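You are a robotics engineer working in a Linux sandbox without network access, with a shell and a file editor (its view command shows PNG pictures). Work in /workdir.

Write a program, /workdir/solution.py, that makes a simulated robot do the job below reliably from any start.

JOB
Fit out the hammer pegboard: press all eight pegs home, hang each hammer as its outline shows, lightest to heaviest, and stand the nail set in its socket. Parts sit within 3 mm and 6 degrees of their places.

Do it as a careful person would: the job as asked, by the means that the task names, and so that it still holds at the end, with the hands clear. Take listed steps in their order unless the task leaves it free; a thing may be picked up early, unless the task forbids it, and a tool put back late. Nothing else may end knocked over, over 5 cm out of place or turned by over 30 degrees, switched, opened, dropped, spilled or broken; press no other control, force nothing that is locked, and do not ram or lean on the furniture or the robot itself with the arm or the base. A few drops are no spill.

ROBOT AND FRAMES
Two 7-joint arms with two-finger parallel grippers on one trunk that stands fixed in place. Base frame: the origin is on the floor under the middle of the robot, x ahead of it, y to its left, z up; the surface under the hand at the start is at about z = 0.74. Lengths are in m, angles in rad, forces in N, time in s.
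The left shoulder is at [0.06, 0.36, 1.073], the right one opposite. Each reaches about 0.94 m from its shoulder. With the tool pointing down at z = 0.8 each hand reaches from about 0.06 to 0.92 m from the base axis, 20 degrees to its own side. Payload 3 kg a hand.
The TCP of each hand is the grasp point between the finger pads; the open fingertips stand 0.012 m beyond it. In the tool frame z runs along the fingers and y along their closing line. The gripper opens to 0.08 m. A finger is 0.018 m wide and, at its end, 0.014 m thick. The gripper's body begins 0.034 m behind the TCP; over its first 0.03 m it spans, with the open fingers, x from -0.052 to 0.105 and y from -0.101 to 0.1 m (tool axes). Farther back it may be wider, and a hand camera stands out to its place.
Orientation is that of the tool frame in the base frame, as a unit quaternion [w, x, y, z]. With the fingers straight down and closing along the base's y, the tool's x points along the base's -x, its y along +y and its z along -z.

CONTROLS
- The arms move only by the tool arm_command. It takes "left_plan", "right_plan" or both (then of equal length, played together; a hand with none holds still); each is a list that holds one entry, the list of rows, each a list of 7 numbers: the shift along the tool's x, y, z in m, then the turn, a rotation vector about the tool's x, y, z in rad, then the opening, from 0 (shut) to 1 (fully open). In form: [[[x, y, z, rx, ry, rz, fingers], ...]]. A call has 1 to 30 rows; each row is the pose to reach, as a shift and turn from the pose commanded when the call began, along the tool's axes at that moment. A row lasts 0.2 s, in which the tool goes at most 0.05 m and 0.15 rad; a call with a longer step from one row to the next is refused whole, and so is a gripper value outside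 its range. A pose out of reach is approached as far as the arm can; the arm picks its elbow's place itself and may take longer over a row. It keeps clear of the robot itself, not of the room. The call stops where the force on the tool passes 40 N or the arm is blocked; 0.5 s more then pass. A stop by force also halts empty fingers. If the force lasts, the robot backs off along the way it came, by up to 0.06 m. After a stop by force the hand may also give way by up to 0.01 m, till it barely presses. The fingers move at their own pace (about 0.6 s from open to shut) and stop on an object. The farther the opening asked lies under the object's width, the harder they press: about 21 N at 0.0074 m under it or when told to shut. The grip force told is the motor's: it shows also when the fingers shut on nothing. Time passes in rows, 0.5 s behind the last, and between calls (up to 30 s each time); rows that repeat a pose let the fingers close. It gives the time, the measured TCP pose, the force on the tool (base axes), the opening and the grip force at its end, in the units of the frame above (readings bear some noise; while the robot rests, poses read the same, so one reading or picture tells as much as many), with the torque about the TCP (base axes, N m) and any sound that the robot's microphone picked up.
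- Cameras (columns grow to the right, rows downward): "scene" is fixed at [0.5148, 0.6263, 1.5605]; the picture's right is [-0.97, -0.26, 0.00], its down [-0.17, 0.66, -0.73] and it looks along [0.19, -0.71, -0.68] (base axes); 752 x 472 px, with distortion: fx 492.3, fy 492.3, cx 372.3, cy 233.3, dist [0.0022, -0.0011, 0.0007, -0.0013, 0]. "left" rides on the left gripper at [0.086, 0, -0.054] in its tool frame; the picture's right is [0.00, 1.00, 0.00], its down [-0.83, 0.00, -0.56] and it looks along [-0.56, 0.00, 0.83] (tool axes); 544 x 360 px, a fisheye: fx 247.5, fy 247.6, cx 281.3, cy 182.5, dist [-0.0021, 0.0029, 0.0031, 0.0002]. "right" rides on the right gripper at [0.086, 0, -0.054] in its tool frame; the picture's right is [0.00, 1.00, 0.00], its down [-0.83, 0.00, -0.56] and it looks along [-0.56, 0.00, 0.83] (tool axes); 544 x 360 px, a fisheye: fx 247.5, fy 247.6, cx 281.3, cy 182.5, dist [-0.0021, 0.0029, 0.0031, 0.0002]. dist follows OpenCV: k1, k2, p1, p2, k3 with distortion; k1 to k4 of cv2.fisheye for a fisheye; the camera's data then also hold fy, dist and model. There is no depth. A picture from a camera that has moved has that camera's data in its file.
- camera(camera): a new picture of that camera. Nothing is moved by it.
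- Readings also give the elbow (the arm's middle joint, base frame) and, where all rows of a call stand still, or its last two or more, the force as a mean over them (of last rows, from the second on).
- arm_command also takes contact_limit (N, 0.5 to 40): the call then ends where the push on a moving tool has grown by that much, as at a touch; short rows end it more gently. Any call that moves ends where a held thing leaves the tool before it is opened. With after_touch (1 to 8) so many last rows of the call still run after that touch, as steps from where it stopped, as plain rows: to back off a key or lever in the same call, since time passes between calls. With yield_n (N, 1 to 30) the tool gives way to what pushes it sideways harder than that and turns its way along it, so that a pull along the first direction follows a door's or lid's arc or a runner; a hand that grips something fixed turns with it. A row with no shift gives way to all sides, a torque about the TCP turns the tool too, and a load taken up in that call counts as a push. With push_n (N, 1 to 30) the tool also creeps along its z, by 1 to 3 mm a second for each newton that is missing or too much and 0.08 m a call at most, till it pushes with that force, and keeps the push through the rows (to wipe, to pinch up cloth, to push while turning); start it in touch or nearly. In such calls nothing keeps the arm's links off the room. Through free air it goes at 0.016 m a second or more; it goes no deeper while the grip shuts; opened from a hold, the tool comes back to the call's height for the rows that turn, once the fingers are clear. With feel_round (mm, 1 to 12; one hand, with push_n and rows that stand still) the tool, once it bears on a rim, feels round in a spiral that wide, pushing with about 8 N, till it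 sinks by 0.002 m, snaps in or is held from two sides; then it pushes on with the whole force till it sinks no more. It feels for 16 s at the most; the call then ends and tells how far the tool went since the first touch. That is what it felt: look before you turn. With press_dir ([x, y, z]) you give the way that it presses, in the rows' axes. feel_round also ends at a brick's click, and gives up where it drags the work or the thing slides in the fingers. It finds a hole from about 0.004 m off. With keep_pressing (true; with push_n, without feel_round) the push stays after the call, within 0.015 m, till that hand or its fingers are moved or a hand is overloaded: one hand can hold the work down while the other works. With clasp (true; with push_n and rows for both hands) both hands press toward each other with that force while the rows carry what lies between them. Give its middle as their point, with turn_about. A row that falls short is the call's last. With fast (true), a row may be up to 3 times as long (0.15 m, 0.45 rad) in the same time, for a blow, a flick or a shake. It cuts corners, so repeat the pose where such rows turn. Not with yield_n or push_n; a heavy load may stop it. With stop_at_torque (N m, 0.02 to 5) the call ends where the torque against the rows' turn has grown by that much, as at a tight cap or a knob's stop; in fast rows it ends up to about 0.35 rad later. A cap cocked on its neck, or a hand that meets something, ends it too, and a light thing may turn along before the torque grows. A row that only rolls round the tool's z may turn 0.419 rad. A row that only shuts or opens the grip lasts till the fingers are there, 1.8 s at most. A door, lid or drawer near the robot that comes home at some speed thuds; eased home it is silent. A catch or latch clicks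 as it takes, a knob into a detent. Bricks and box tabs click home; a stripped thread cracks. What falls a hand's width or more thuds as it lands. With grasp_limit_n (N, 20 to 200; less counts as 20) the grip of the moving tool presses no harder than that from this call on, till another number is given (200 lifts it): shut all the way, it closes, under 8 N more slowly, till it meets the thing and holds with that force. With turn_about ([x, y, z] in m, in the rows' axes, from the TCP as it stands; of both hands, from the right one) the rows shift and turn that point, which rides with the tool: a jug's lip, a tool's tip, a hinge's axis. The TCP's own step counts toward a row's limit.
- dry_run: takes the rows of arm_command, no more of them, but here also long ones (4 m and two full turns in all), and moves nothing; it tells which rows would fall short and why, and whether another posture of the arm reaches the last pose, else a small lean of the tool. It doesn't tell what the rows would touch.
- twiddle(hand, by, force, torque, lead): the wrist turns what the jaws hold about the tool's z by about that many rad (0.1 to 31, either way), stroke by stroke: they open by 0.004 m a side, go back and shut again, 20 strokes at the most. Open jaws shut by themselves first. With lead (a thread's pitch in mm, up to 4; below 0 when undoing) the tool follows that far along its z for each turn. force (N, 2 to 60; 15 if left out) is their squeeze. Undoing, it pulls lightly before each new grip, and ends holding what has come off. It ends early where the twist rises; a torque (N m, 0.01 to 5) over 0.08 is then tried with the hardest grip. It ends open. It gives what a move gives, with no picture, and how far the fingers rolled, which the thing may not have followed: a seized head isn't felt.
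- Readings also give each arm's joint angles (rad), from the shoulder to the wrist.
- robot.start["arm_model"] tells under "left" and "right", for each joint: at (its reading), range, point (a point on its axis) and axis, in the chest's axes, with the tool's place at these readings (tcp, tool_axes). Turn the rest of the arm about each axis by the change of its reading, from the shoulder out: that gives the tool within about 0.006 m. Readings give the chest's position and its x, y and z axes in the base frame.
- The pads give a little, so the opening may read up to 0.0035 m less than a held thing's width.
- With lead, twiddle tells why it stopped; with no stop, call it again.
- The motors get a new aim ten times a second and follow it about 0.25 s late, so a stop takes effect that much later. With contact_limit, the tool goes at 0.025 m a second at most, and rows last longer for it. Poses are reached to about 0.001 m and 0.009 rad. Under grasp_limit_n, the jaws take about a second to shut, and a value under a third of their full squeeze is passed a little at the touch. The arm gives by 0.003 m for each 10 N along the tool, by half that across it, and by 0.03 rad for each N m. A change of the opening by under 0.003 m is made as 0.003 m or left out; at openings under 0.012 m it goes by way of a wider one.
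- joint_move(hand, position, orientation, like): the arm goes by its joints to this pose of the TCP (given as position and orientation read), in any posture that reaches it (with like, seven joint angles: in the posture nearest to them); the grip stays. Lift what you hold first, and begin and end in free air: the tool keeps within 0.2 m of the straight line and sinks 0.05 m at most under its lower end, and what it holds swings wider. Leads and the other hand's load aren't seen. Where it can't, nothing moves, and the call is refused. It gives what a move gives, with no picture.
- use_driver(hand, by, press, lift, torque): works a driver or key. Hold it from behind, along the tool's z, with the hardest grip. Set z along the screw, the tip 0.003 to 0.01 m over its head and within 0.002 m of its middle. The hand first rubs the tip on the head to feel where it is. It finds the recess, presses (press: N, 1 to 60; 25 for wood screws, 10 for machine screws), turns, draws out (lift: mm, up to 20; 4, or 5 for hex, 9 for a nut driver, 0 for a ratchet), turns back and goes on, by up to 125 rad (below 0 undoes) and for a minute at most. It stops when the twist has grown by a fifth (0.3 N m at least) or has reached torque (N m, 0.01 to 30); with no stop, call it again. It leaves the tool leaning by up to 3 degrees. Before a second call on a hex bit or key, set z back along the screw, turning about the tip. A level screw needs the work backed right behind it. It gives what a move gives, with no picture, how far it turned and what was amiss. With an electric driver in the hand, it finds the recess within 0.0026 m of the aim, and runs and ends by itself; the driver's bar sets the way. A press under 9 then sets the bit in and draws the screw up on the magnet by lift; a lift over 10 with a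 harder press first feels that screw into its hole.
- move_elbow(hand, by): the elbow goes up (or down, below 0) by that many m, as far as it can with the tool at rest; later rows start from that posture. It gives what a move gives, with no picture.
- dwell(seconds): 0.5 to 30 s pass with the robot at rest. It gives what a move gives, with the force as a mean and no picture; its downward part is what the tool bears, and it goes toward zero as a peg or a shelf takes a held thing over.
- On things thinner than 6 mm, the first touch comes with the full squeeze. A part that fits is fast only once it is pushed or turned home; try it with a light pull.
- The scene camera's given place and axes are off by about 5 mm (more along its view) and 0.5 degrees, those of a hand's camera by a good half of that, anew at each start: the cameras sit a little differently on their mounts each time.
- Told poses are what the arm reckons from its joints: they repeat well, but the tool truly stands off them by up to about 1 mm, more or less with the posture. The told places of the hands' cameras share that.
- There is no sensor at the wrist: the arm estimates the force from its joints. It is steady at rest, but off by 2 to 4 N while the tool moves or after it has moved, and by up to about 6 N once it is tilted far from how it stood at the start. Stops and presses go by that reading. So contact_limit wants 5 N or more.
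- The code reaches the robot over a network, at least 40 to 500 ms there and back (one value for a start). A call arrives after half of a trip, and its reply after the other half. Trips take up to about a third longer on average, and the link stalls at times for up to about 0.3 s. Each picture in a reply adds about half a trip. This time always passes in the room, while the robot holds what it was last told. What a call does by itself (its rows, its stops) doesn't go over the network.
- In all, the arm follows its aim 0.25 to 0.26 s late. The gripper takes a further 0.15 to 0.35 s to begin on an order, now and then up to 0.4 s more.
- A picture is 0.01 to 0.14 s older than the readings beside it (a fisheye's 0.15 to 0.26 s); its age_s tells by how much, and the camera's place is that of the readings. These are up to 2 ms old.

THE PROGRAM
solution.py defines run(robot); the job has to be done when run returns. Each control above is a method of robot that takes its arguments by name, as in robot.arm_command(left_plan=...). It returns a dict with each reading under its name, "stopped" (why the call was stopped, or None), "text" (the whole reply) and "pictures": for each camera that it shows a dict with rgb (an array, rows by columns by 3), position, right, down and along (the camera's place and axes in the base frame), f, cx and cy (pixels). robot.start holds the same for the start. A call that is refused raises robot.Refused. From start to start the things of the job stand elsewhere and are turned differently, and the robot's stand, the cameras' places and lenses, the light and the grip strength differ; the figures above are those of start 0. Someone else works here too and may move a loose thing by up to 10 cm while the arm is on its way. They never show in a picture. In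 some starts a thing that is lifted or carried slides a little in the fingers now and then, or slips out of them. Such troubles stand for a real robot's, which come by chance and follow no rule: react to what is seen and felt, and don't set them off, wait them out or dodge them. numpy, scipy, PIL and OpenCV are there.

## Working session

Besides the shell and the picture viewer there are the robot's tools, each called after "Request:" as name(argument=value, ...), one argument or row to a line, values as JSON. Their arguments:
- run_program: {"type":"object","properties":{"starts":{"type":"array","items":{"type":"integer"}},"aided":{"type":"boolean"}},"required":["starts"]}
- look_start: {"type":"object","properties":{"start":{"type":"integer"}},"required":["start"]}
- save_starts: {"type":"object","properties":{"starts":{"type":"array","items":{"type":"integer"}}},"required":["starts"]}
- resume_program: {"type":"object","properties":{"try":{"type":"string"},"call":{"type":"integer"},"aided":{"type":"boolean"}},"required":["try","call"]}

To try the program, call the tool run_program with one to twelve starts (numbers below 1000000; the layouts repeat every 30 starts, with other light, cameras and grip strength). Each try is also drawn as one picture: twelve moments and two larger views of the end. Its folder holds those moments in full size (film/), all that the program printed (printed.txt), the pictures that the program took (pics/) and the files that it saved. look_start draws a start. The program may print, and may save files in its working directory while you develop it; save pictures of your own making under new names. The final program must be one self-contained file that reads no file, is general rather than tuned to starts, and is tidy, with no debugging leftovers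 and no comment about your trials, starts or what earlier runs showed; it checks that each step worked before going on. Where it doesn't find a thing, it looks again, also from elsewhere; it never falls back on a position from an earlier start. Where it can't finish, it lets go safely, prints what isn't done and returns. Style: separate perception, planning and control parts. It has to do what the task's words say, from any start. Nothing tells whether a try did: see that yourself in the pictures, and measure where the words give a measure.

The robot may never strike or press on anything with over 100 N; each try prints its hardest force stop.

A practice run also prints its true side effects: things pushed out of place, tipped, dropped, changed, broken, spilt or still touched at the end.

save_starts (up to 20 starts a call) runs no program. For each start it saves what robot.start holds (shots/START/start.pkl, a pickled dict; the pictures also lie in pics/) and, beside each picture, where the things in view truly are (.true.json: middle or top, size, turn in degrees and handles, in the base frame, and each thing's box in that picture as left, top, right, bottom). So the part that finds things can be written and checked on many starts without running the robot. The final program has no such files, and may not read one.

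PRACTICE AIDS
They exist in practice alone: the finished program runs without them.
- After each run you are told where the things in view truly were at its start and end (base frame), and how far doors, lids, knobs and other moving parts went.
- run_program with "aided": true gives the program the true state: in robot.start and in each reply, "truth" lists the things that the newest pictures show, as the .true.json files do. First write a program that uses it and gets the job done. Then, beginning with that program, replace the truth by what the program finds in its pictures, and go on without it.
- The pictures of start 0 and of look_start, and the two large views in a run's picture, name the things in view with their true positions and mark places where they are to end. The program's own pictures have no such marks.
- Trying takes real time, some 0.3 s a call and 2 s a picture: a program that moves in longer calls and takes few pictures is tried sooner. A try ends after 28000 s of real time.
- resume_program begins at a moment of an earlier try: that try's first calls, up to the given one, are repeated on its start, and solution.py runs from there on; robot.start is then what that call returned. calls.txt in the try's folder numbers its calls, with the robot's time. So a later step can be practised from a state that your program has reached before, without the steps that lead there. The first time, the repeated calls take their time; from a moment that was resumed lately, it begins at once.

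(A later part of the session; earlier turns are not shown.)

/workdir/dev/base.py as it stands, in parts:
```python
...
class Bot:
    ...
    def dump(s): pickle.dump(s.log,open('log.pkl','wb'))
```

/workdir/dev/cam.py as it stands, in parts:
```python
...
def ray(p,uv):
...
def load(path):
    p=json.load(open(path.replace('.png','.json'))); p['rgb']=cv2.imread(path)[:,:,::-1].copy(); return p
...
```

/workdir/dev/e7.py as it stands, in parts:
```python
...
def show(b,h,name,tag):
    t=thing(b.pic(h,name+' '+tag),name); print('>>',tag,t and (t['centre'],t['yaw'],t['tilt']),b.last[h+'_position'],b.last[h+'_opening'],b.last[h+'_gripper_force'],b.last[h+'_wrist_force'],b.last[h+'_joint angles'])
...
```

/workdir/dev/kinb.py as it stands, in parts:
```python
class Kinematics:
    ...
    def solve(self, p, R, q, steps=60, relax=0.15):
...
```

View /workdir/view/b.png

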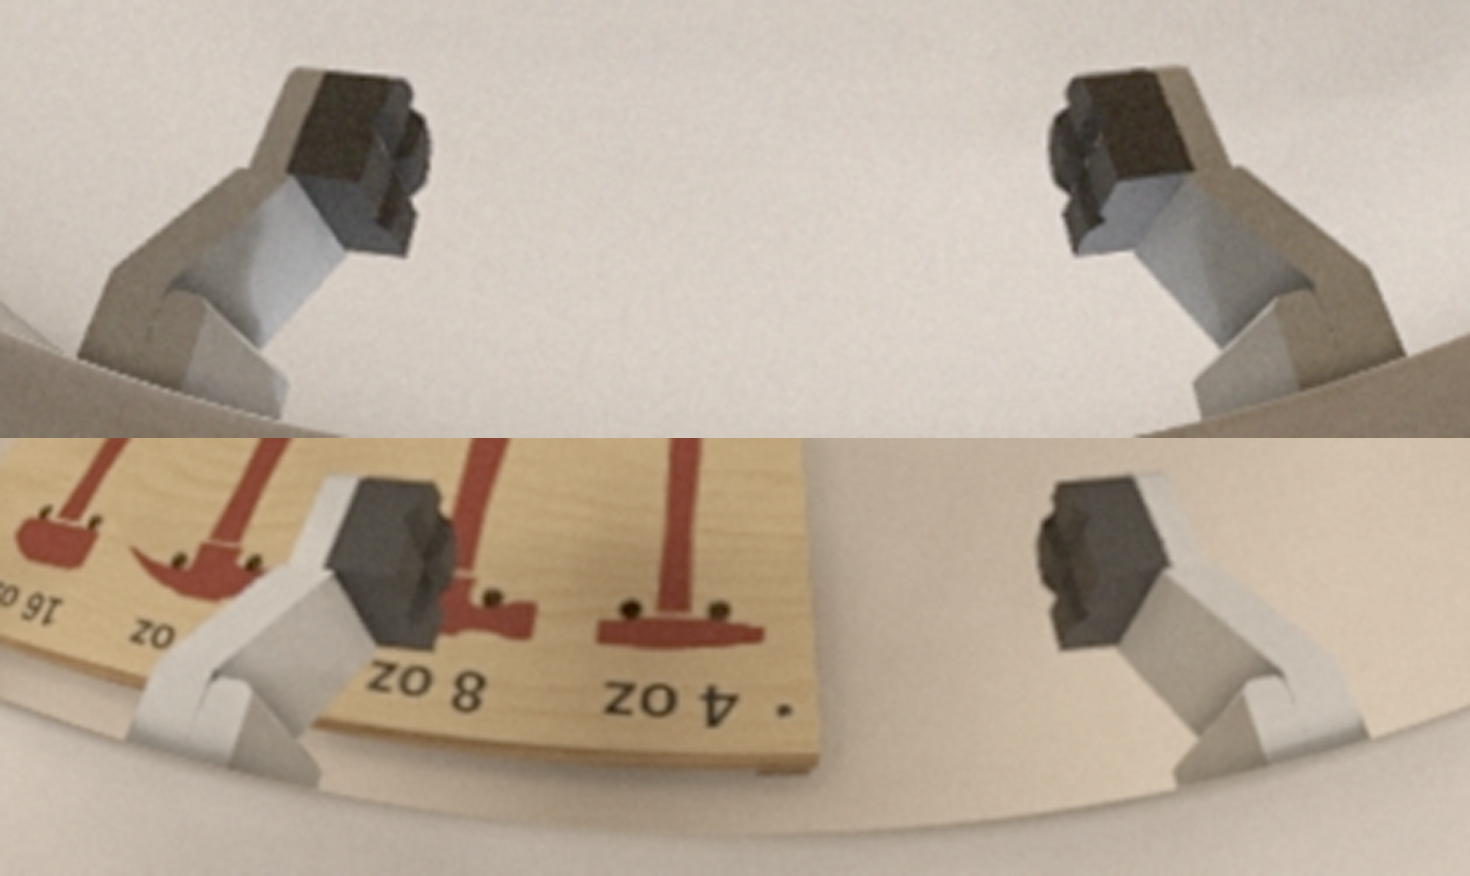

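```bash
mkdir -p /workdir/src; cd /workdir/src; cat > a_geometry.py <<'E'
"""Fits out the hammer pegboard: presses the pegs home, hangs the hammers and stands the nail set.

The file has six parts: geometry, models, perception, planning, control and the job.
A pose is a 4 x 4 matrix. Tables of shapes are in mm, all else is in m, rad and N.
"""
from dataclasses import dataclass, field

import cv2
import numpy as np
from scipy.spatial.transform import Rotation

MM = 0.001


class Setback(Exception):
    """A step did not work; the job may look again and retry."""


# ======================================================================================
# Geometry
# ======================================================================================

def shift(x=0.0, y=0.0, z=0.0):
    pose = np.eye(4)
    pose[:3, 3] = x, y, z
    return pose


def turn(x=0.0, y=0.0, z=0.0):
    pose = np.eye(4)
    pose[:3, :3] = cv2.Rodrigues(np.array([x, y, z], float))[0]
    return pose


def step(six):
    """The pose made of a shift and a rotation vector."""
    return shift(*six[:3]) @ turn(*six[3:])


def step_between(start, end):
    """The shift and rotation vector that lead from one pose to another, in the axes of the first."""
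    change = inv(start) @ end
    return np.r_[change[:3, 3], Rotation.from_matrix(change[:3, :3]).as_rotvec()]


def line(start, end, count):
    """Evenly spaced poses after start, up to end."""
    whole = step_between(start, end)
    return [start @ step(whole * (k + 1) / count) for k in range(count)]


def placed(pose, points):
    """Points given in a frame, in the axes that its pose (or each of many poses) is given in."""
    points = np.asarray(points, float)
    if pose.ndim == 2:
        return points @ pose[:3, :3].T + pose[:3, 3]
    return points @ pose[:, :3, :3].transpose(0, 2, 1) + pose[:, None, :3, 3]


def norm(vectors):
    return np.linalg.norm(vectors, axis=-1)


inv = np.linalg.inv
E
cat > b_models.py <<'E'


# ======================================================================================
# Models
#
# The board's frame stands on the table under the board's face, in line with the middle
# of the peg rack: x into the board, y to the left, z up. A part's frame is at its top
# (head, knob or cap) with z pointing out of that top; a hanging hammer has the board's axes.
# ======================================================================================

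class Shape:
    """A union of convex pieces, each spanning two neighbouring rings of a painted part."""

    def __init__(self, *parts):
        self.parts = parts
        self.pieces = [np.vstack(rings[k:k + 2]) for _, rings in parts for k in range(len(rings) - 1)]
        self.paints = np.array([paint for paint, rings in parts for _ in range(len(rings) - 1)])
        self.points = np.vstack([np.vstack(rings) for _, rings in parts])


def oval(squareness):
    """A unit ring: a circle at squareness 2, more and more a square above that."""
    angle = np.linspace(0, 2 * np.pi, 16, endpoint=False)
    circle = np.c_[np.cos(angle), np.sin(angle)]
    return np.sign(circle) * np.abs(circle) ** (2 / squareness)


def rod(stations, flatten=1.0, squareness=2):
    """Rings along -z from (distance from the top, radius)."""
    ring = oval(squareness)
    return np.array([np.c_[ring * [flatten * radius, radius], np.full(len(ring), -depth)]
                     for depth, radius in stations]) * MM


def head(stations):
    """Rings along y from (y, top, bottom, half thickness, squareness)."""
    rings = []
    for y, top, bottom, half, squareness in stations:
        across, up = oval(squareness).T
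        rings.append(np.c_[across * half, np.full(len(up), y), (up * (bottom - top) - top - bottom) / 2])
    return np.array(rings) * MM


def block(*stations):
    """Oblong rings along z from (z, x from, x to, y from, y to)."""
    return np.array([[(x0, y0, z), (x1, y0, z), (x1, y1, z), (x0, y1, z)] for z, x0, x1, y0, y1 in stations]) * MM


@dataclass(eq=False)
class Kind:
    """What is known of a part before it is seen."""
    name: str
    shape: Shape
    length: float
    width: float          # between the pads
    rest_height: float    # of its axis, lying on a top
    balance: float        # distance of the centre of mass from the top
    home: np.ndarray = field(default_factory=lambda: np.eye(4))    # in the board's frame


def hammer_kind(name, colour, y, head_stations, handle, grip_from, balance):
    neck = [station for station in handle if station[0] <= grip_from]
    grip = [station for station in handle if station[0] >= grip_from]
    shape = Shape(("steel", head(head_stations)), ("ash", rod(neck, 0.8, 2.5)), (colour, rod(grip, 0.8, 2.5)))
    half = max(station[3] for station in head_stations) * MM
    return Kind(name, shape, handle[-1][0] * MM, 2 * neck[1][1] * MM, half, balance * MM,
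                shift(-COLLAR - half - 1.5 * MM, y * MM, 289.2 * MM))


COLLAR = 3 * MM
HAMMERS = [
    hammer_kind("4 oz tack hammer", "yellow", 199.3,
                [(42.6, 5.2, 13, 4, 3), (24, 1.9, 16.8, 7.4, 3), (10, 0.7, 18.3, 8.8, 3), (-8, 0, 18, 9, 3),
                 (-35.1, 1.9, 15.5, 6.8, 3)],
                [(17, 8.3), (73, 7.2), (100, 8.1), (125, 8.9), (150, 9), (175, 9.2), (200, 10), (221, 10.6),
                 (225, 9)], 100, 50),
    hammer_kind("8 oz curved claw hammer", "green", 86.2,
                [(47.8, 1.7, 23.4, 11, 2), (36.5, 1.4, 23.7, 11.2, 2), (25, 4.7, 19.5, 7.5, 2),
                 (13.5, 3.6, 20.5, 8.5, 2), (13.3, 3, 36.5, 10.5, 4), (10, 0.1, 36.5, 11, 5),
                 (-8.5, 0.1, 36.5, 11, 5), (-14.7, 2.8, 36.5, 10.5, 4), (-14.9, 2.8, 20.8, 10, 4),
                 (-20, 5.4, 21, 10, 4), (-24.7, 8.2, 24, 10, 4), (-32.8, 16, 30.1, 10, 4),
                 (-38.8, 25.4, 37.4, 9.5, 4), (-43.7, 35.7, 44.4, 9, 4), (-47.3, 48, 49.4, 8, 4)],
                [(35, 11), (79, 9.6), (110, 10.8), (135, 11.7), (165, 12), (195, 12.4), (220, 13.3), (245, 14.4),
                 (250, 12)], 110, 55),
    hammer_kind("12 oz straight claw hammer", "black", -53.9,
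                [(59.7, 1.8, 27, 12.6, 2), (37, 1.3, 27.3, 13, 2), (24.9, 6, 24.5, 9.3, 2), (14.8, 2.2, 27.1, 12, 2),
                 (14.6, 0.1, 37.9, 11.5, 5), (-12, 0.1, 37.9, 11.5, 5), (-14.7, 1.7, 37.9, 11.5, 5),
                 (-14.9, 1.8, 18.2, 11, 4), (-26.5, 4.4, 17.6, 11, 4), (-38.2, 8.8, 19.1, 11, 4),
                 (-54.3, 18.4, 23.7, 10.5, 4), (-63.1, 25.3, 26.5, 9, 4)],
                [(36, 11.3), (87, 10), (115, 11.3), (140, 12.2), (170, 12.5), (205, 12.8), (230, 13.7), (253, 14.5),
                 (258, 12.3)], 115, 52),
    hammer_kind("16 oz cross peen hammer", "white", -177.7,
                [(33, 6.7, 28, 11, 3), (30.3, 2.9, 32.3, 14.7, 3), (22.7, 0.9, 33.2, 16, 3.5),
                 (-14.1, 0.1, 33.3, 16, 4), (-25.5, 5.6, 32.8, 14.5, 3.5), (-33.5, 12, 31.4, 12, 3),
                 (-37.2, 16.7, 27.6, 8, 3)],
                [(32, 11), (74, 9.5), (105, 10.8), (130, 11.9), (160, 12.2), (190, 12.4), (212, 13.3), (235, 14.3),
                 (240, 12.2)], 105, 38),
]
PEG = Kind("peg", Shape(("walnut", rod([(0, 7), (2, 9), (8, 9), (10, 7)])), ("walnut", rod([(9, 5), (56, 5)])),
                        ("walnut", rod([(55, 8), (58, 8)])), ("walnut", rod([(57, 5), (70, 5), (72, 4)]))),
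           72 * MM, 10 * MM, 8.5 * MM, 32 * MM)
NAIL_SET = Kind("nail set", Shape(("red", rod([(0, 5.5), (20, 5.5)], squareness=12)),
                                  ("steel", rod([(19, 4.5), (70, 4.5), (104, 1.2)]))),
                104 * MM, 11 * MM, 5.5 * MM, 42 * MM, shift(-31 * MM, -244 * MM, 200 * MM))

HOLE_RADIUS = 5.9
HOLES = np.array([(0, 221, 266.2), (0, 178.9, 266.5), (0, 110.3, 264.6), (0, 63.2, 260.4), (0, -28.8, 260.1),
                  (0, -77.8, 266.7), (0, -154.2, 251), (0, -200.2, 250.9)]) * MM
PEG_STANDS_OUT = 58 * MM
PEG_HOMES = [shift(*hole) @ turn(y=-np.pi / 2) @ shift(z=PEG_STANDS_OUT) for hole in HOLES]
RACK_TOP = 26 * MM
RACK_PLACES = [shift((-248 + 42 * row) * MM, side * MM, 78 * MM) for side in (24, -24) for row in range(4)]
SOCKET_TOP = 137 * MM
TABLE_FRONT = -345 * MM

# The painted outlines and the holes, flat on the board's face.
BOARD = Shape(*[("outline", placed(kind.home, rings) * [0, 1, 1]) for kind in HAMMERS for _, rings in kind.shape.parts],
              *[("hole", hole + rod([(0, HOLE_RADIUS)] * 2)[..., ::-1]) for hole in HOLES])

# The dark finger pads of the open hand as its camera sees them, in the tool's frame.
PAD_RIM = np.array([(9, 50, 12), (9, 40.5, 12), (0, 40, 12), (-5, 40, 10), (-9, 40.5, -6), (-9, 50, -6),
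                    (9, 50, -6)]) * MM
PADS = Shape(*[("pad", [PAD_RIM * [1, side, 1]] * 2) for side in (1, -1)])

FULL_OPENING = 0.08
PALM_DEPTH = 34 * MM
FINGER = block((12, -9, 9, 0, 13), (-5, -9, 9, 0, 15), (-22, -10.5, 10.5, 0, 26), (-34, -10.5, 10.5, 0, 26))
PALM = block((-34, -21, 21, -101, 101), (-60, -26, 26, -103, 103), (-100, -32, 32, -95, 95))
PALM_BOX = block((-47, -52, -22, -32, 32), (-85, -52, -22, -32, 32))
CAMERA_BODY = block((-47, 88, 100, -18, 18), (-68, 72, 114, -18, 18), (-90, 30, 100, -18, 18))


def fingers(opening):
    return [(FINGER + [0, opening / 2, 0]) * [1, side, 1] for side in (1, -1)]
E
cat > c_perception.py <<'E'


# ======================================================================================
# Perception
# ======================================================================================

# From red, green and blue to brightness, red against green, and yellow against blue.
OPPONENT = np.array([[1 / 3, 1 / 3, 1 / 3], [1.5, -1.5, 0], [0.6, 0.6, -1.2]], np.float32)


def told_camera_pose(picture):
    pose = shift(*picture["position"])
    axes = np.array([picture["right"], picture["down"], picture["along"]]).T
    pose[:3, :3] = Rotation.from_matrix(axes).as_matrix()
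    return pose


def sample(image, pixels):
    grid = np.asarray(pixels, np.float32).reshape(-1, pixels.shape[-2], 2)
    values = cv2.remap(image, grid, None, cv2.INTER_LINEAR)
    return values.reshape(pixels.shape[:-1] + image.shape[2:])


class View:
    """A picture with its lens, its pose, and a mask of where nothing known is in the way."""

    def __init__(self, picture, pose):
        self.pose = pose
        self.rgb = np.asarray(picture["rgb"], np.float32)
        self.colour = cv2.GaussianBlur(self.rgb, (0, 0), 0.6) @ OPPONENT.T
        self.focus = np.array([picture["f"], picture.get("fy", picture["f"])])
        self.centre = np.array([picture["cx"], picture["cy"]])
        self.dist = np.r_[picture.get("dist", []), np.zeros(5)]
        self.fisheye = picture.get("model") == "fisheye"
        rows, columns = np.indices(self.rgb.shape[:2])
        self.free = np.zeros(rows.shape, np.uint8)
        self.free[2:-2, 2:-2] = 1
        if self.fisheye:
            self.free[np.hypot(columns - self.centre[0], rows - self.centre[1]) > 1.06 * self.focus[0]] = 0

    def lens(self, points):
        """Pixels of points given in the camera's axes."""
        flat, depth, k = points[..., :2], points[..., 2:], self.dist
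        if self.fisheye:
            radius = norm(flat)[..., None] + 1e-12
            angle = np.minimum(np.arctan2(radius, depth), 1.6)
            a2 = angle ** 2
            bent = flat / radius * angle * (1 + a2 * (k[0] + a2 * (k[1] + a2 * (k[2] + a2 * k[3]))))
        else:
            flat = np.clip(flat / np.maximum(depth, 1e-6), -2, 2)
            r2 = (flat ** 2).sum(-1, keepdims=True)
            skew = np.array([k[3], k[2]])
            bent = flat * (1 + r2 * (k[0] + r2 * (k[1] + r2 * k[4])) + 2 * (flat @ skew)[..., None]) + r2 * skew
        return bent * self.focus + self.centre

    def pixels(self, points):
        return self.lens(placed(inv(self.pose), points))

    def cover(self, shape, pose, margin=0):
        """A mask of the pixels that a shape covers."""
        mask = np.zeros_like(self.free)
        for piece in shape.pieces:
            hull = cv2.convexHull(np.int32(self.pixels(placed(pose, piece)) * 16))
            cv2.fillConvexPoly(mask, hull, 1, shift=4)
        return cv2.dilate(mask, np.ones((2 * margin + 1,) * 2, np.uint8))

    def hide(self, shape, pose, margin=3):
        self.free &= 1 - self.cover(shape, pose, margin)


def silhouette(view, shape, pose):
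    """Points along a shape's outline in a view: in its own frame, as pixels, their outward normals, their paints."""
    to_camera = inv(view.pose) @ pose
    fine = np.zeros(np.multiply(view.free.shape, 2), np.uint8)
    starts, ends, paints = [], [], []
    for piece, paint in zip(shape.pieces, shape.paints):
        pixels = view.lens(placed(to_camera, piece))
        hull = cv2.convexHull(np.float32(pixels), returnPoints=False)[:, 0]
        cv2.fillConvexPoly(fine, np.int32(pixels[hull] * 32), 1, shift=4)
        starts.append(piece[hull])
        ends.append(piece[np.roll(hull, -1)])
        paints += [paint] * len(hull)
    starts, ends = np.vstack(starts), np.vstack(ends)
    spans = view.lens(placed(to_camera, ends)) - view.lens(placed(to_camera, starts))
    lengths = norm(spans) + 1e-9
    total = np.cumsum(lengths)
    marks = np.arange(1e-3, total[-1], max(2.0, total[-1] / 4000))
    edge = np.searchsorted(total, marks)
    points = ends[edge] + (starts - ends)[edge] * ((total[edge] - marks) / lengths[edge])[:, None]
    pixels = view.lens(placed(to_camera, points))
    normals = spans[edge][:, ::-1] * [1, -1] / lengths[edge, None]
    keep = sample(fine, 2 * (pixels + 1.2 * normals)) == 0
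    return points[keep], pixels[keep], normals[keep], np.array(paints)[edge[keep]]


class Trace:
    """The edges that a view shows near the outline of a shape."""

    def __init__(self, view, shape, pose, reach, covered=None):
        self.view = view
        points, pixels, normals, paints = silhouette(view, shape, pose)
        free = view.free if covered is None else view.free & (1 - covered)
        self.outline_size = len(points)
        self.points, self.normals, self.paints = points[:0], normals[:0], paints[:0]
        self.found, self.strength = pixels[:0], np.zeros(0)
        seen = (sample(free, pixels + 2 * normals) & sample(free, pixels - 2 * normals)) > 0
        if seen.any():
            self.points, self.normals, self.paints = points[seen], normals[seen], paints[seen]
            self._seek(pixels[seen], reach, free)

    def _seek(self, pixels, reach, free):
        """Along each normal, takes the sharp change of colour that has the shape's own paint on its inner side."""
        offsets = np.arange(-reach - 2.5, reach + 2.51, 0.5)
        probes = pixels[:, None] + offsets[:, None] * self.normals[:, None]
        aside = (self.normals[:, ::-1] * [1, -1])[:, None]
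        profile = np.mean([sample(self.view.colour, probes + k * aside) for k in (-1, 0, 1)], axis=0)
        level = profile[..., 0].mean(1)[:, None] + 15
        change = norm(profile[:, 4:] - profile[:, :-4]) / level
        own = sample(self.view.colour, pixels - 2.5 * self.normals)
        for paint in set(self.paints):
            own[self.paints == paint] = np.median(own[self.paints == paint], axis=0)
        unlike = norm((profile - own[:, None]) * [0.5, 1, 1]) / level
        inner, outer = unlike[:, :-10], unlike[:, 10:]
        before, middle, after = change[:, 2:-4], change[:, 3:-3], change[:, 4:-2]
        offsets = offsets[5:-5]
        merit = (np.sqrt(middle) * (middle >= before) * (middle >= after) * sample(free, probes[:, 5:-5])
                 * (outer + 0.05) / (outer + inner + 0.1) * np.exp(-(offsets / reach) ** 2))
        at = np.arange(len(pixels)), merit.argmax(1)
        between = 0.25 * (after - before)[at] / np.maximum((2 * middle - before - after)[at], 1e-6)
        self.found = pixels + (offsets[at[1]] + np.clip(between, -0.25, 0.25))[:, None] * self.normals
        self.strength = np.clip(middle[at] / 0.12, 0, 1) ** 2 * (merit[at] > 0)

    def misfit(self, pose):
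        return ((self.view.pixels(placed(pose, self.points)) - self.found) * self.normals).sum(1)


@dataclass
class Fit:
    pose: np.ndarray
    support: float    # share of the visible outline that lies on an edge
    visible: float    # share of the outline that could be seen


def fit_shape(views, shape, guess, slack, reach=8, covers=None, pivot=np.eye(4)):
    """Moves a shape onto its edges in the views.

    slack tells how far the guess may be off, as a shift and turn in the frame pivot (given in the shape's own).
    """
    slack = np.array(slack, float)
    loose = np.flatnonzero(slack)
    amounts = np.zeros(len(loose))

    def pose_at(values):
        six = np.zeros(6)
        six[loose] = values * slack[loose]
        return guess @ pivot @ step(six) @ inv(pivot)

    def misfits(values):
        return np.concatenate([trace.misfit(pose_at(values)) for trace in traces])

    for span in np.round(np.r_[np.geomspace(reach, 2.5, 2 + int(reach) // 3), 2.5] * 2) / 2:
        traces = [Trace(view, shape, pose_at(amounts), span, cover)
                  for view, cover in zip(views, covers or [None] * len(views))]
        strength = np.concatenate([trace.strength for trace in traces])
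        if len(strength) < 12:
            return Fit(guess, 0.0, 0.0)
        errors = misfits(amounts)
        slopes = np.array([misfits(amounts + 0.01 * unit) - errors for unit in np.eye(len(loose))]).T / 0.01
        change = np.zeros(len(loose))
        for tolerance in np.geomspace(span, 0.28 * span, 6):
            weights = strength / (1 + ((errors + slopes @ change) / tolerance) ** 2) ** 2 / (2 * tolerance) ** 2
            weighted = slopes.T * weights
            change = -np.linalg.solve(weighted @ slopes + np.eye(len(loose)), weighted @ errors + amounts)
        amounts += change
    support = np.mean(strength * (np.abs(misfits(amounts)) < 1.2))
    return Fit(pose_at(amounts), float(support), len(strength) / sum(trace.outline_size for trace in traces))
E
cat > /workdir/dev/T.py <<'E'
import sys,pickle,json,glob,time
for f in sorted(glob.glob('/workdir/src/[a-z]_*.py')): exec(compile(open(f).read(),f,'exec'))
np.set_printoptions(precision=4,suppress=True,linewidth=200)
def start(s): return pickle.load(open(f'/workdir/shots/{s}/start.pkl','rb'))
def save(n,im): cv2.imwrite(f'/workdir/view/{n}.png',np.clip(im,0,255).astype(np.uint8)[:,:,::-1])
def toolpose(S,h):
    q=S[h+'_orientation']; T=shift(*S[h+'_position']); T[:3,:3]=Rotation.from_quat([q[1],q[2],q[3],q[0]]).as_matrix(); return T
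MOUNT0=shift(0.0861,0,-0.0542); MOUNT0[:3,:3]=Rotation.from_matrix(np.array([[0,1,0],[-0.8268,0,-0.5625],[-0.5625,0,0.8268]]).T).as_matrix()
def truth(s):
    T={}
    for f in glob.glob(f'/workdir/shots/{s}/pics/*.true.json'):
        d=json.load(open(f)); d=d if isinstance(d,list) else d.get('things',d)
        for t in d: T.setdefault(t['name'],[]).append(t)
    pegs=np.array([t['centre'] for t in T['hammer peg']]); T['board']=shift(pegs[:,0].min()+0.248,(pegs[:,1].min()+pegs[:,1].max())/2,0.74); return T
LYING=turn(y=np.pi/2)
def true_pose(kind,t):
    P=kind.shape.points; c=(P.min(0)+P.max(0))/2
    return shift(*t['centre'])@turn(z=np.radians(t['yaw']+90))@LYING@turn(y=np.radians(t['tilt']-90))@shift(*-c)
def overlay(view,items,box=None,k=3,gamma=0.8):
    if box is None:
        uv=np.vstack([view.pixels(placed(p,s.points)) for s,p in items]); box=np.r_[np.maximum(uv.min(0)-12,0),np.minimum(uv.max(0)+12,view.rgb.shape[1::-1])].astype(int)
    im=cv2.resize(view.rgb[box[1]:box[3],box[0]:box[2]],None,fx=k,fy=k,interpolation=cv2.INTER_CUBIC); im=np.ascontiguousarray(255*(np.clip(im,0,255)/255)**gamma).astype(np.uint8)
    for s,p in items:
        _,uv,n,_=silhouette(view,s,p)
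        for u in (uv-box[:2]+0.5)*k-0.5: cv2.circle(im,tuple(np.int32(u*8)),6,(0,255,255),-1,cv2.LINE_AA,3)
    return im
def tile(ims,n,w=None,h=None):
    w=w or max(i.shape[1] for i in ims); h=h or max(i.shape[0] for i in ims); out=np.zeros((h*((len(ims)+n-1)//n),w*n,3),np.uint8)
    for k,i in enumerate(ims):
        f=min(1,w/i.shape[1],h/i.shape[0]); i=cv2.resize(i,None,fx=f,fy=f,interpolation=cv2.INTER_AREA)[:h,:w]; out[k//n*h:k//n*h+i.shape[0],k%n*w:k%n*w+i.shape[1]]=i
    return out
E
cd /workdir/dev; cat > p1.py <<'E'
exec(open('T.py').read())
import cam
p=start(0)['pictures']['right']
Lp=np.array([(325,70),(410,79),(430,130),(430,160),(408,258),(345,248),(288,174)])/3.5+[70-0.36,235-0.36]
Rp=np.array([(1155,68),(1072,77),(1049,130),(1049,160),(1074,256),(1137,246),(1194,171)])/3.5+[70-0.36,235-0.36]
X=np.array([9,9,0,-5,-9,-9,9])*MM
def back(M,uv):
    q=dict(p); q['right'],q['down'],q['along']=M[:3,:3].T; d=cam.ray(q,uv); return M[:3,3]+d*((X-M[0,3])/d[:,0])[:,None]
M=MOUNT0@shift(-0.001,-0.003,0.004)
rim=(back(M,Lp)*[1,-1,1]+back(M,Rp))/2; print(rim*1000)
for it in range(3):
    PADS=Shape(*[("pad", [rim * [1, side, 1]] * 2) for side in (1, -1)]); out=[]; ims=[]; t0=time.time(); res=[]
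    for s in range(30):
        for h in('left','right'):
            v=View(start(s)['pictures'][h],np.eye(4))
            f=fit_shape([v],PADS,inv(MOUNT0),[.003]*3+[.004]*3,reach=20,pivot=MOUNT0)
            out.append(np.r_[step_between(MOUNT0,inv(f.pose))*1000,f.support])
            if s<8: ims.append(overlay(v,[(PADS,f.pose)],box=np.array([130,235,440,335]),k=2.5))
    out=np.array(out); g=out[:,6]>0.55; print(out[g].mean(0),out[g].std(0),g.sum(),np.sort(out[:,6])[:10],(time.time()-t0)/60)
    m=out[g].mean(0)/1000; m[0]=0; m[4:]=0; rim=placed(MOUNT0@inv(MOUNT0@step(m[:6])),rim); print((rim*1000).round(1).tolist())
save('a',tile(ims,2))
E
python p1.py
```

```text
[[ 9.     49.9171 10.7042]
 [ 9.     38.5844 10.4995]
 [ 0.     38.0194  9.4731]
 [-5.     39.0876  8.1731]
 [-9.     40.5546 -4.197 ]
 [-9.     49.2822 -4.0663]
 [ 9.     49.5675 -4.5665]]
[ 0.0923 -0.8022 -0.5309  0.4063  0.0422 -0.0305  0.918 ] [1.7127 1.5718 3.4482 0.459  0.726  1.8119 0.0231] 60 [0.8435 0.8767 0.8792 0.88   0.8824 0.8846 0.8867 0.8881 0.8882 0.8947] 0.0888122280438741
[[8.0, 49.9, 10.7], [8.0, 38.6, 10.5], [-1.0, 38.0, 9.4], [-6.0, 39.1, 8.1], [-10.0, 40.6, -4.2], [-10.0, 49.3, -4.1], [8.0, 49.6, -4.6]]
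[ 0.0921  0.0246 -0.0237  0.303   0.0392 -0.0375  0.9186] [1.7123 1.5722 3.4508 0.4623 0.7308 1.8137 0.0217] 60 [0.8503 0.88   0.8824 0.8836 0.8859 0.8867 0.8881 0.8882 0.8947 0.8951] 0.07263465325037638
[[8.0, 49.9, 10.7], [8.0, 38.6, 10.5], [-1.0, 38.0, 9.4], [-6.0, 39.1, 8.1], [-10.0, 40.6, -4.2], [-10.0, 49.3, -4.1], [8.0, 49.6, -4.6]]
[ 0.0922  0.0288 -0.0121  0.3     0.0383 -0.0379  0.9187] [1.7123 1.5721 3.4505 0.462  0.7316 1.817  0.0221] 60 [0.8503 0.8767 0.88   0.8811 0.8824 0.8859 0.8867 0.8882 0.891  0.8947] 0.0658158262570699
[[8.0, 49.9, 10.7], [8.0, 38.6, 10.5], [-1.0, 38.0, 9.4], [-6.0, 39.1, 8.1], [-10.0, 40.6, -4.2], [-10.0, 49.3, -4.1], [8.0, 49.6, -4.6]]
```

View /workdir/view/a.png

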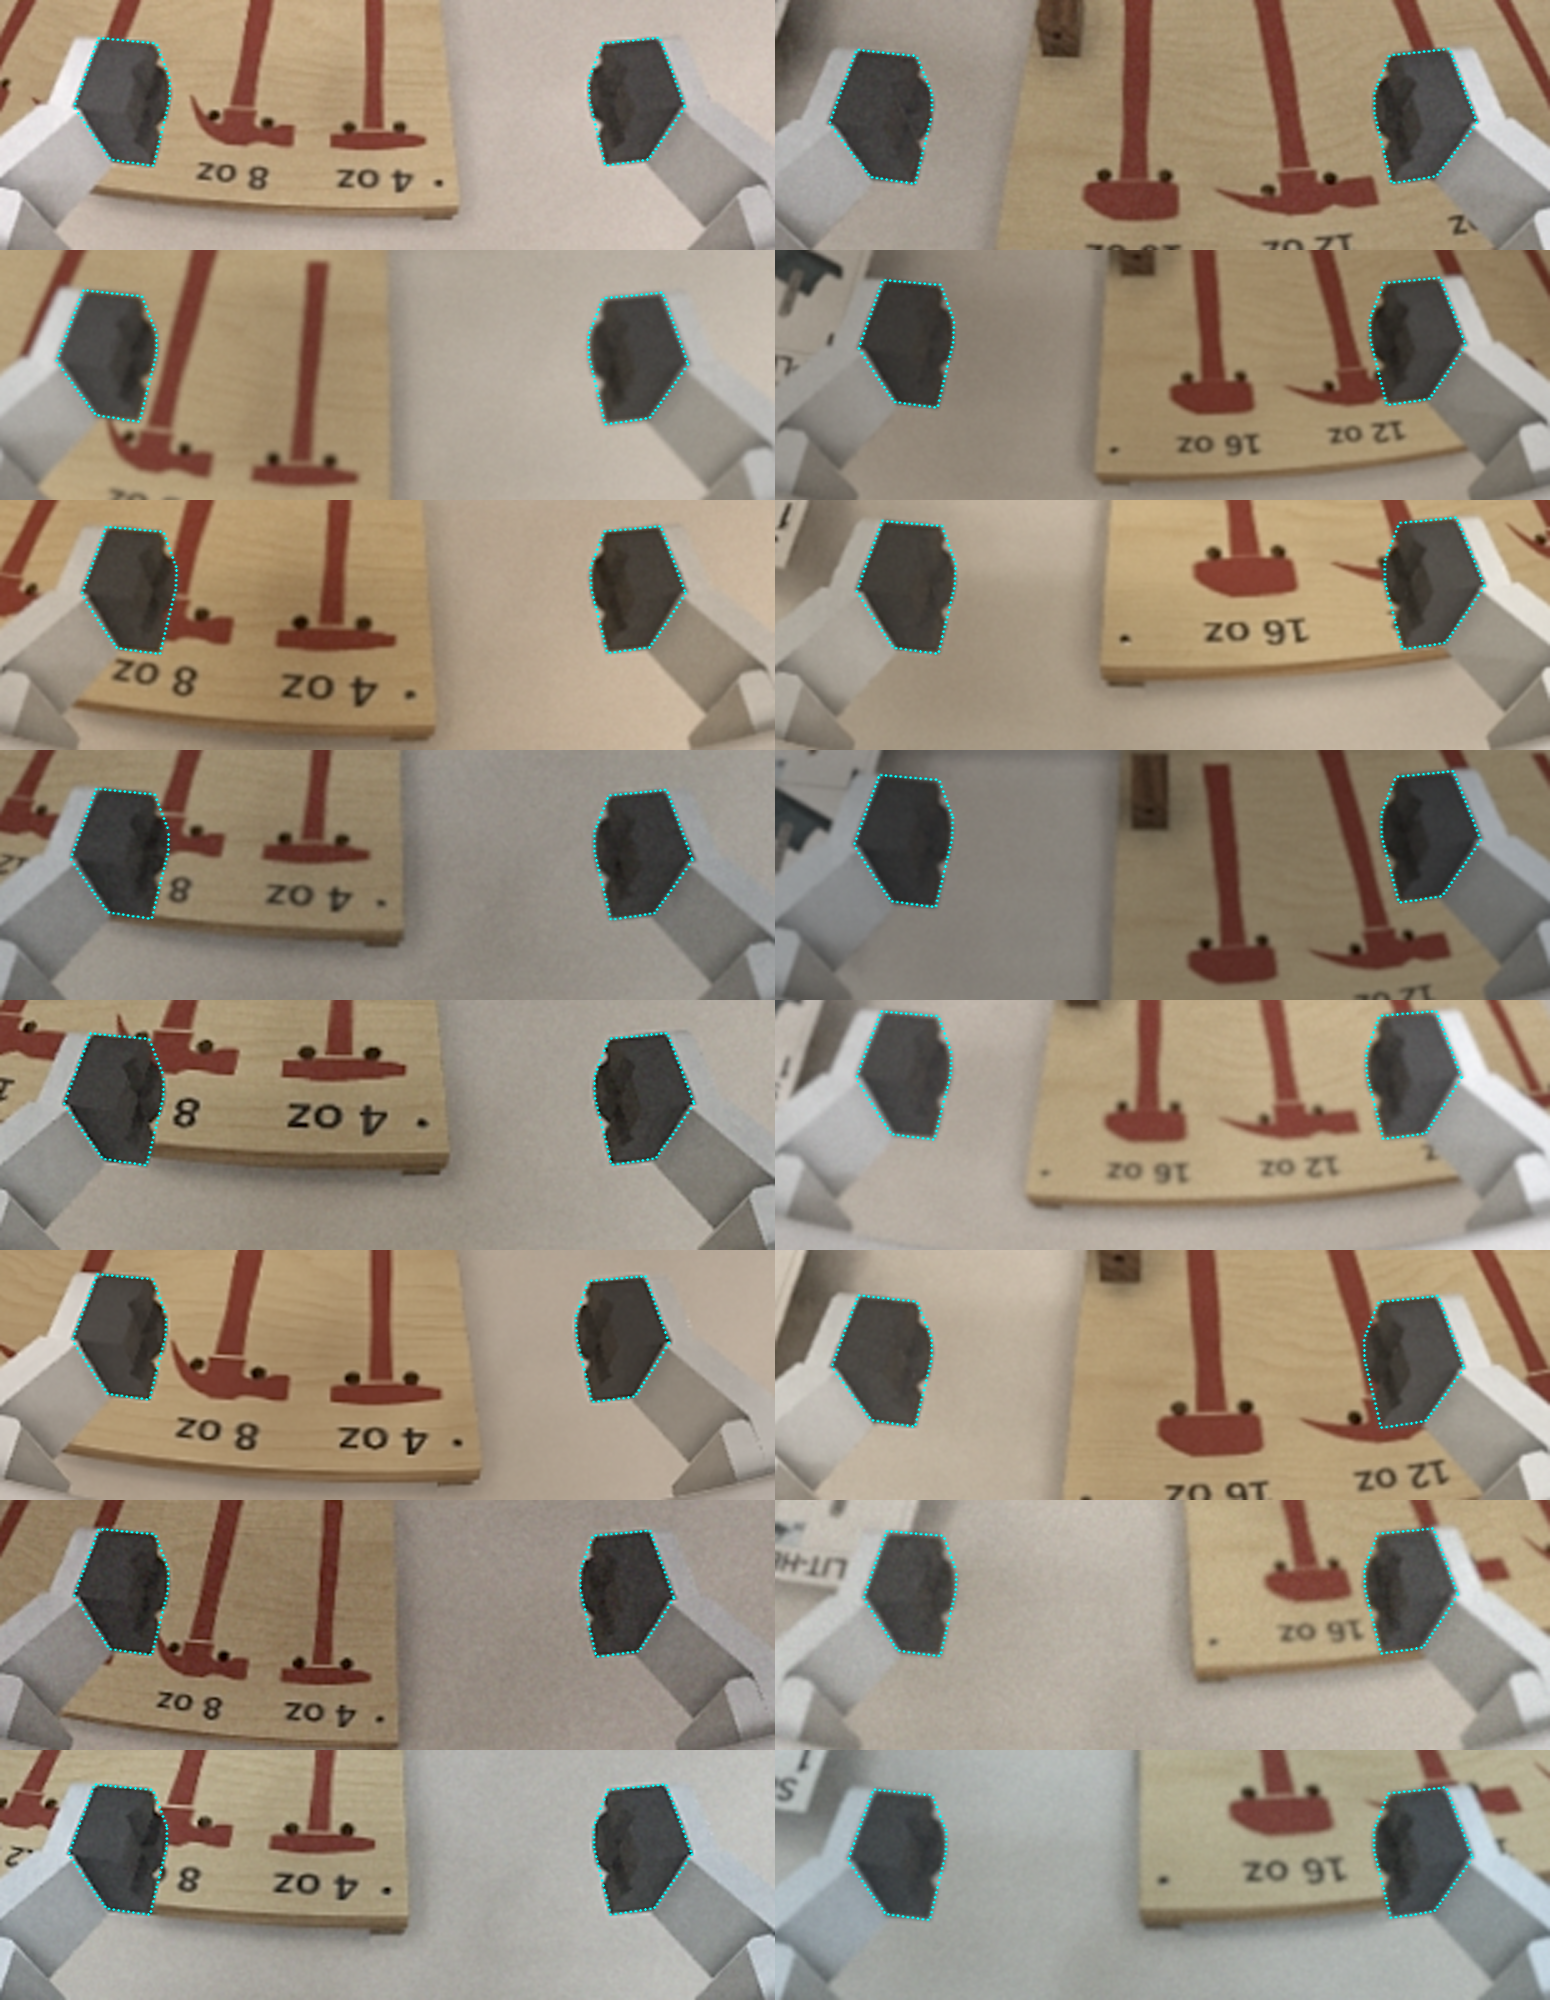

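```bash
cd /workdir/src; python - <<'E'
s=open('b_models.py').read()
a=s.index('PAD_RIM = '); b=s.index('PADS = ')
s=s[:a]+'''PAD_RIM = np.array([(8, 49.9, 10.7), (8, 38.6, 10.5), (-1, 38, 9.4), (-6, 39.1, 8.1), (-10, 40.6, -4.2),
                    (-10, 49.3, -4.1), (8, 49.6, -4.6)]) * MM
'''+s[b:]
open('b_models.py','w').write(s)
E
cat >> c_perception.py <<'E'


def hand_view(picture, tool, mount, opening):
    view = View(picture, tool @ mount)
    view.hide(Shape(*[("hand", rings) for rings in fingers(opening) + [PALM[:2]]]), tool)
    return view


def calibrate_mount(picture, told_mount):
    """Where a hand's camera sits on its tool, from the pads of the open hand; None if they don't show."""
    fit = fit_shape([View(picture, np.eye(4))], PADS, inv(told_mount), [3 * MM] * 3 + [0.004] * 3, reach=20,
                    pivot=told_mount)
    return inv(fit.pose) if fit.support > 0.6 else None


def search_board(views):
    """A rough pose of the board: where the red of the pictures best fills its painted handles."""
    on = np.array([placed(kind.home, (0, 0, -depth)) * [0, 1, 1] for kind in HAMMERS
                   for depth in np.linspace(0.01, kind.length - 0.01, 7)])
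    points = np.vstack([on, on[np.arange(len(on)) % 7 > 0] + [0, 0.03, 0], on[np.arange(len(on)) % 7 > 0] - [0, 0.03, 0],
                        on[::7] + [0, 0, 0.025]])
    weights = np.where(np.arange(len(points)) < len(on), 1.0, -len(on) / (len(points) - len(on)))
    reds = [cv2.GaussianBlur(np.clip(2.5 * np.log((view.rgb[..., 0] + 5) / (view.rgb[..., 1] + 5)) - 0.8, 0, 1)
                             * view.free, (0, 0), 1.5) for view in views]

    def best(xs, ys, zs, yaws):
        poses = np.array([shift(x, y, z) @ turn(z=yaw) for x in xs for y in ys for z in zs for yaw in yaws])
        spots = placed(poses, points)
        return poses[np.argmax(sum(sample(red, view.pixels(spots)) @ weights for view, red in zip(views, reds)))]

    rough = best(np.arange(0.7, 1.1, 0.012), np.arange(-0.4, 0.4, 0.01), [TABLE_HEIGHT], [-0.15, 0, 0.15])
    near = np.linspace(-0.02, 0.02, 9)
    return best(rough[0, 3] + near, rough[1, 3] + near, rough[2, 3] + near[::2], np.linspace(-0.2, 0.2, 11))


def fit_board(views, guess, slack, reach, covers=None):
    return fit_shape(views, BOARD, guess, [slack, slack, slack, 0, 0, slack * 3], reach, covers, shift(z=0.2))
E
sed -i 's/^TABLE_FRONT = -345 \* MM/TABLE_FRONT = -345 * MM\nTABLE_HEIGHT = 0.74/' b_models.py
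cd ../dev; cat > p2.py <<'E'
exec(open('T.py').read())
rows=[]; C={}; keep={}
for s in range(30):
    S=start(s); T=truth(s); t0=time.time(); V=[]
    for h in('left','right'):
        p=S['pictures'][h]; tool=toolpose(S,h); m=calibrate_mount(p,inv(tool)@told_camera_pose(p)); V.append(hand_view(p,tool,m,0.08))
    sc=View(S['pictures']['scene'],told_camera_pose(S['pictures']['scene']))
    g=search_board(V+[sc]); t1=time.time(); f=fit_board(V,g,0.01,8)
    print(s,(step_between(T['board'],g)*1000).round(0)[[0,1,2,5]],(step_between(T['board'],f.pose)*1000).round(1)[[0,1,2,5]],round(f.support,2),round(f.visible,2),round(t1-t0,1),round(time.time()-t1,1))
    for v,h in zip(V,('left','right')):
        f=fit_shape([v],BOARD,T['board'],[.01]*3+[.02]*3,6,pivot=inv(T['board'])@v.pose); true=T['board']@inv(f.pose)@v.pose
        tool=toolpose(S,h); rows.append(step_between(tool,true@inv(v.pose)@tool)*1000); v.pose=true
    keep[s]=V
rows=np.array(rows); print(np.median(rows[::2],0),np.median(rows[1::2],0),rows.std(0))
pickle.dump({s:[v.pose for v in V] for s,V in keep.items()},open('startcams.pkl','wb'))
save('a',tile([keep[s][k].rgb*(0.5+0.5*keep[s][k].free[...,None]) for s in (0,7,16) for k in (0,1)],3))
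E
python p2.py
```

```text
0 [-2.  0.  0.  0.] [-1.9 -0.8  2.4  0.1] 0.99 0.58 2.3 0.2
1 [-2.  0.  0.  0.] [-2.  -2.  -0.8 -3.8] 0.99 0.47 1.7 0.1
2 [-2.  0. 10.  0.] [-0.3  1.3  0.9  3.3] 0.98 0.79 2.1 0.2
3 [3. 0. 0. 0.] [ 0.2  0.5 -2.3  0.4] 0.99 0.59 1.5 0.2
4 [-2.  0.  0.  0.] [ 0.8 -0.8 -1.7 -1.8] 0.95 0.74 1.3 0.1
5 [5. 0. 0. 0.] [-1.  -1.9  1.4 -4.3] 1.0 0.6 1.6 0.1
6 [  3.   0. -10.   0.] [-3.  -1.  -1.8 -0.2] 0.99 0.65 1.5 0.1
7 [-2.  0.  0.  0.] [-2.8 -0.3  0.7 -0.7] 0.99 0.87 1.3 0.2
8 [3. 0. 0. 0.] [-0.6 -2.1 -0.  -4.6] 0.98 0.59 1.8 0.1
9 [-2.  5.  0.  0.] [0.1 0.7 0.3 6. ] 0.91 0.84 1.3 0.2
10 [-2.  0.  0.  0.] [-1.6 -0.4  0.8  2.1] 0.99 0.69 1.8 0.2
11 [-14.   0.  10.   0.] [-3.3 -1.4  0.3  0.7] 0.99 0.59 1.9 0.2
12 [-2. -5.  0.  0.] [-0.3 -1.8  1.2 -0.8] 0.99 0.74 1.9 0.3
13 [-2. -5.  0.  0.] [-1.  -2.  -0.5 -7. ] 0.97 0.44 1.4 0.2
14 [-2.  5.  0.  0.] [ 0.8  1.  -0.   5.5] 0.96 0.52 1.5 0.1
15 [3. 0. 0. 0.] [-0.2 -3.  -0.1 -8. ] 0.99 0.6 1.5 0.1
16 [1. 0. 0. 0.] [ 2.9 -0.5  0.3  4.4] 0.94 0.24 1.7 0.1
17 [-4. -5.  0.  0.] [-4.  -3.3  1.5 -1.5] 0.98 0.62 1.8 0.1
18 [-16.   5.  10.   0.] [-3.1  2.6  3.4 11.1] 0.94 0.37 1.7 0.1
19 [-2. -5.  0.  0.] [-1.9 -1.5  1.3 -3.6] 0.97 0.7 2.6 0.2
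20 [8. 0. 0. 0.] [ 5.1 -1.9 -3.  -4. ] 0.96 0.69 2.4 0.2
21 [-2.  0.  0.  0.] [-0.7  0.5 -0.4  5. ] 0.98 0.66 1.6 0.2
22 [-2.  0.  0.  0.] [-0.5 -0.8  0.1 -6.4] 0.98 0.54 1.7 0.2
23 [-2.  5.  0.  0.] [ 0.9  1.8 -0.1  7. ] 0.97 0.68 2.0 0.1
24 [1. 0. 0. 0.] [-0.1 -0.2 -1.7 -0.3] 0.99 0.7 2.0 0.2
25 [  3.   0. -10.   0.] [-2.5 -1.  -1.3 -2.7] 0.99 0.68 1.8 0.1
26 [3. 5. 0. 0.] [-1.1  0.8 -0.5  5.8] 0.99 0.73 2.2 0.2
27 [-2.  0.  0.  0.] [-1.6 -0.   1.6  2.3] 1.0 0.84 2.0 0.2
28 [ 10.   0. -10.   0.] [ 2.   0.6 -5.1  4.2] 0.94 0.57 1.7 0.3
29 [3. 0. 0. 0.] [-2.2 -1.3  1.2 -3.1] 0.99 0.76 2.6 0.3
[-0.0179  0.9359  0.9139  1.1568 -2.4224 -0.9562] [-0.4006  0.5616  0.4524  0.228  -3.3124 -0.4265] [0.7849 0.6127 0.9705 2.2479 3.0231 2.7882]
```

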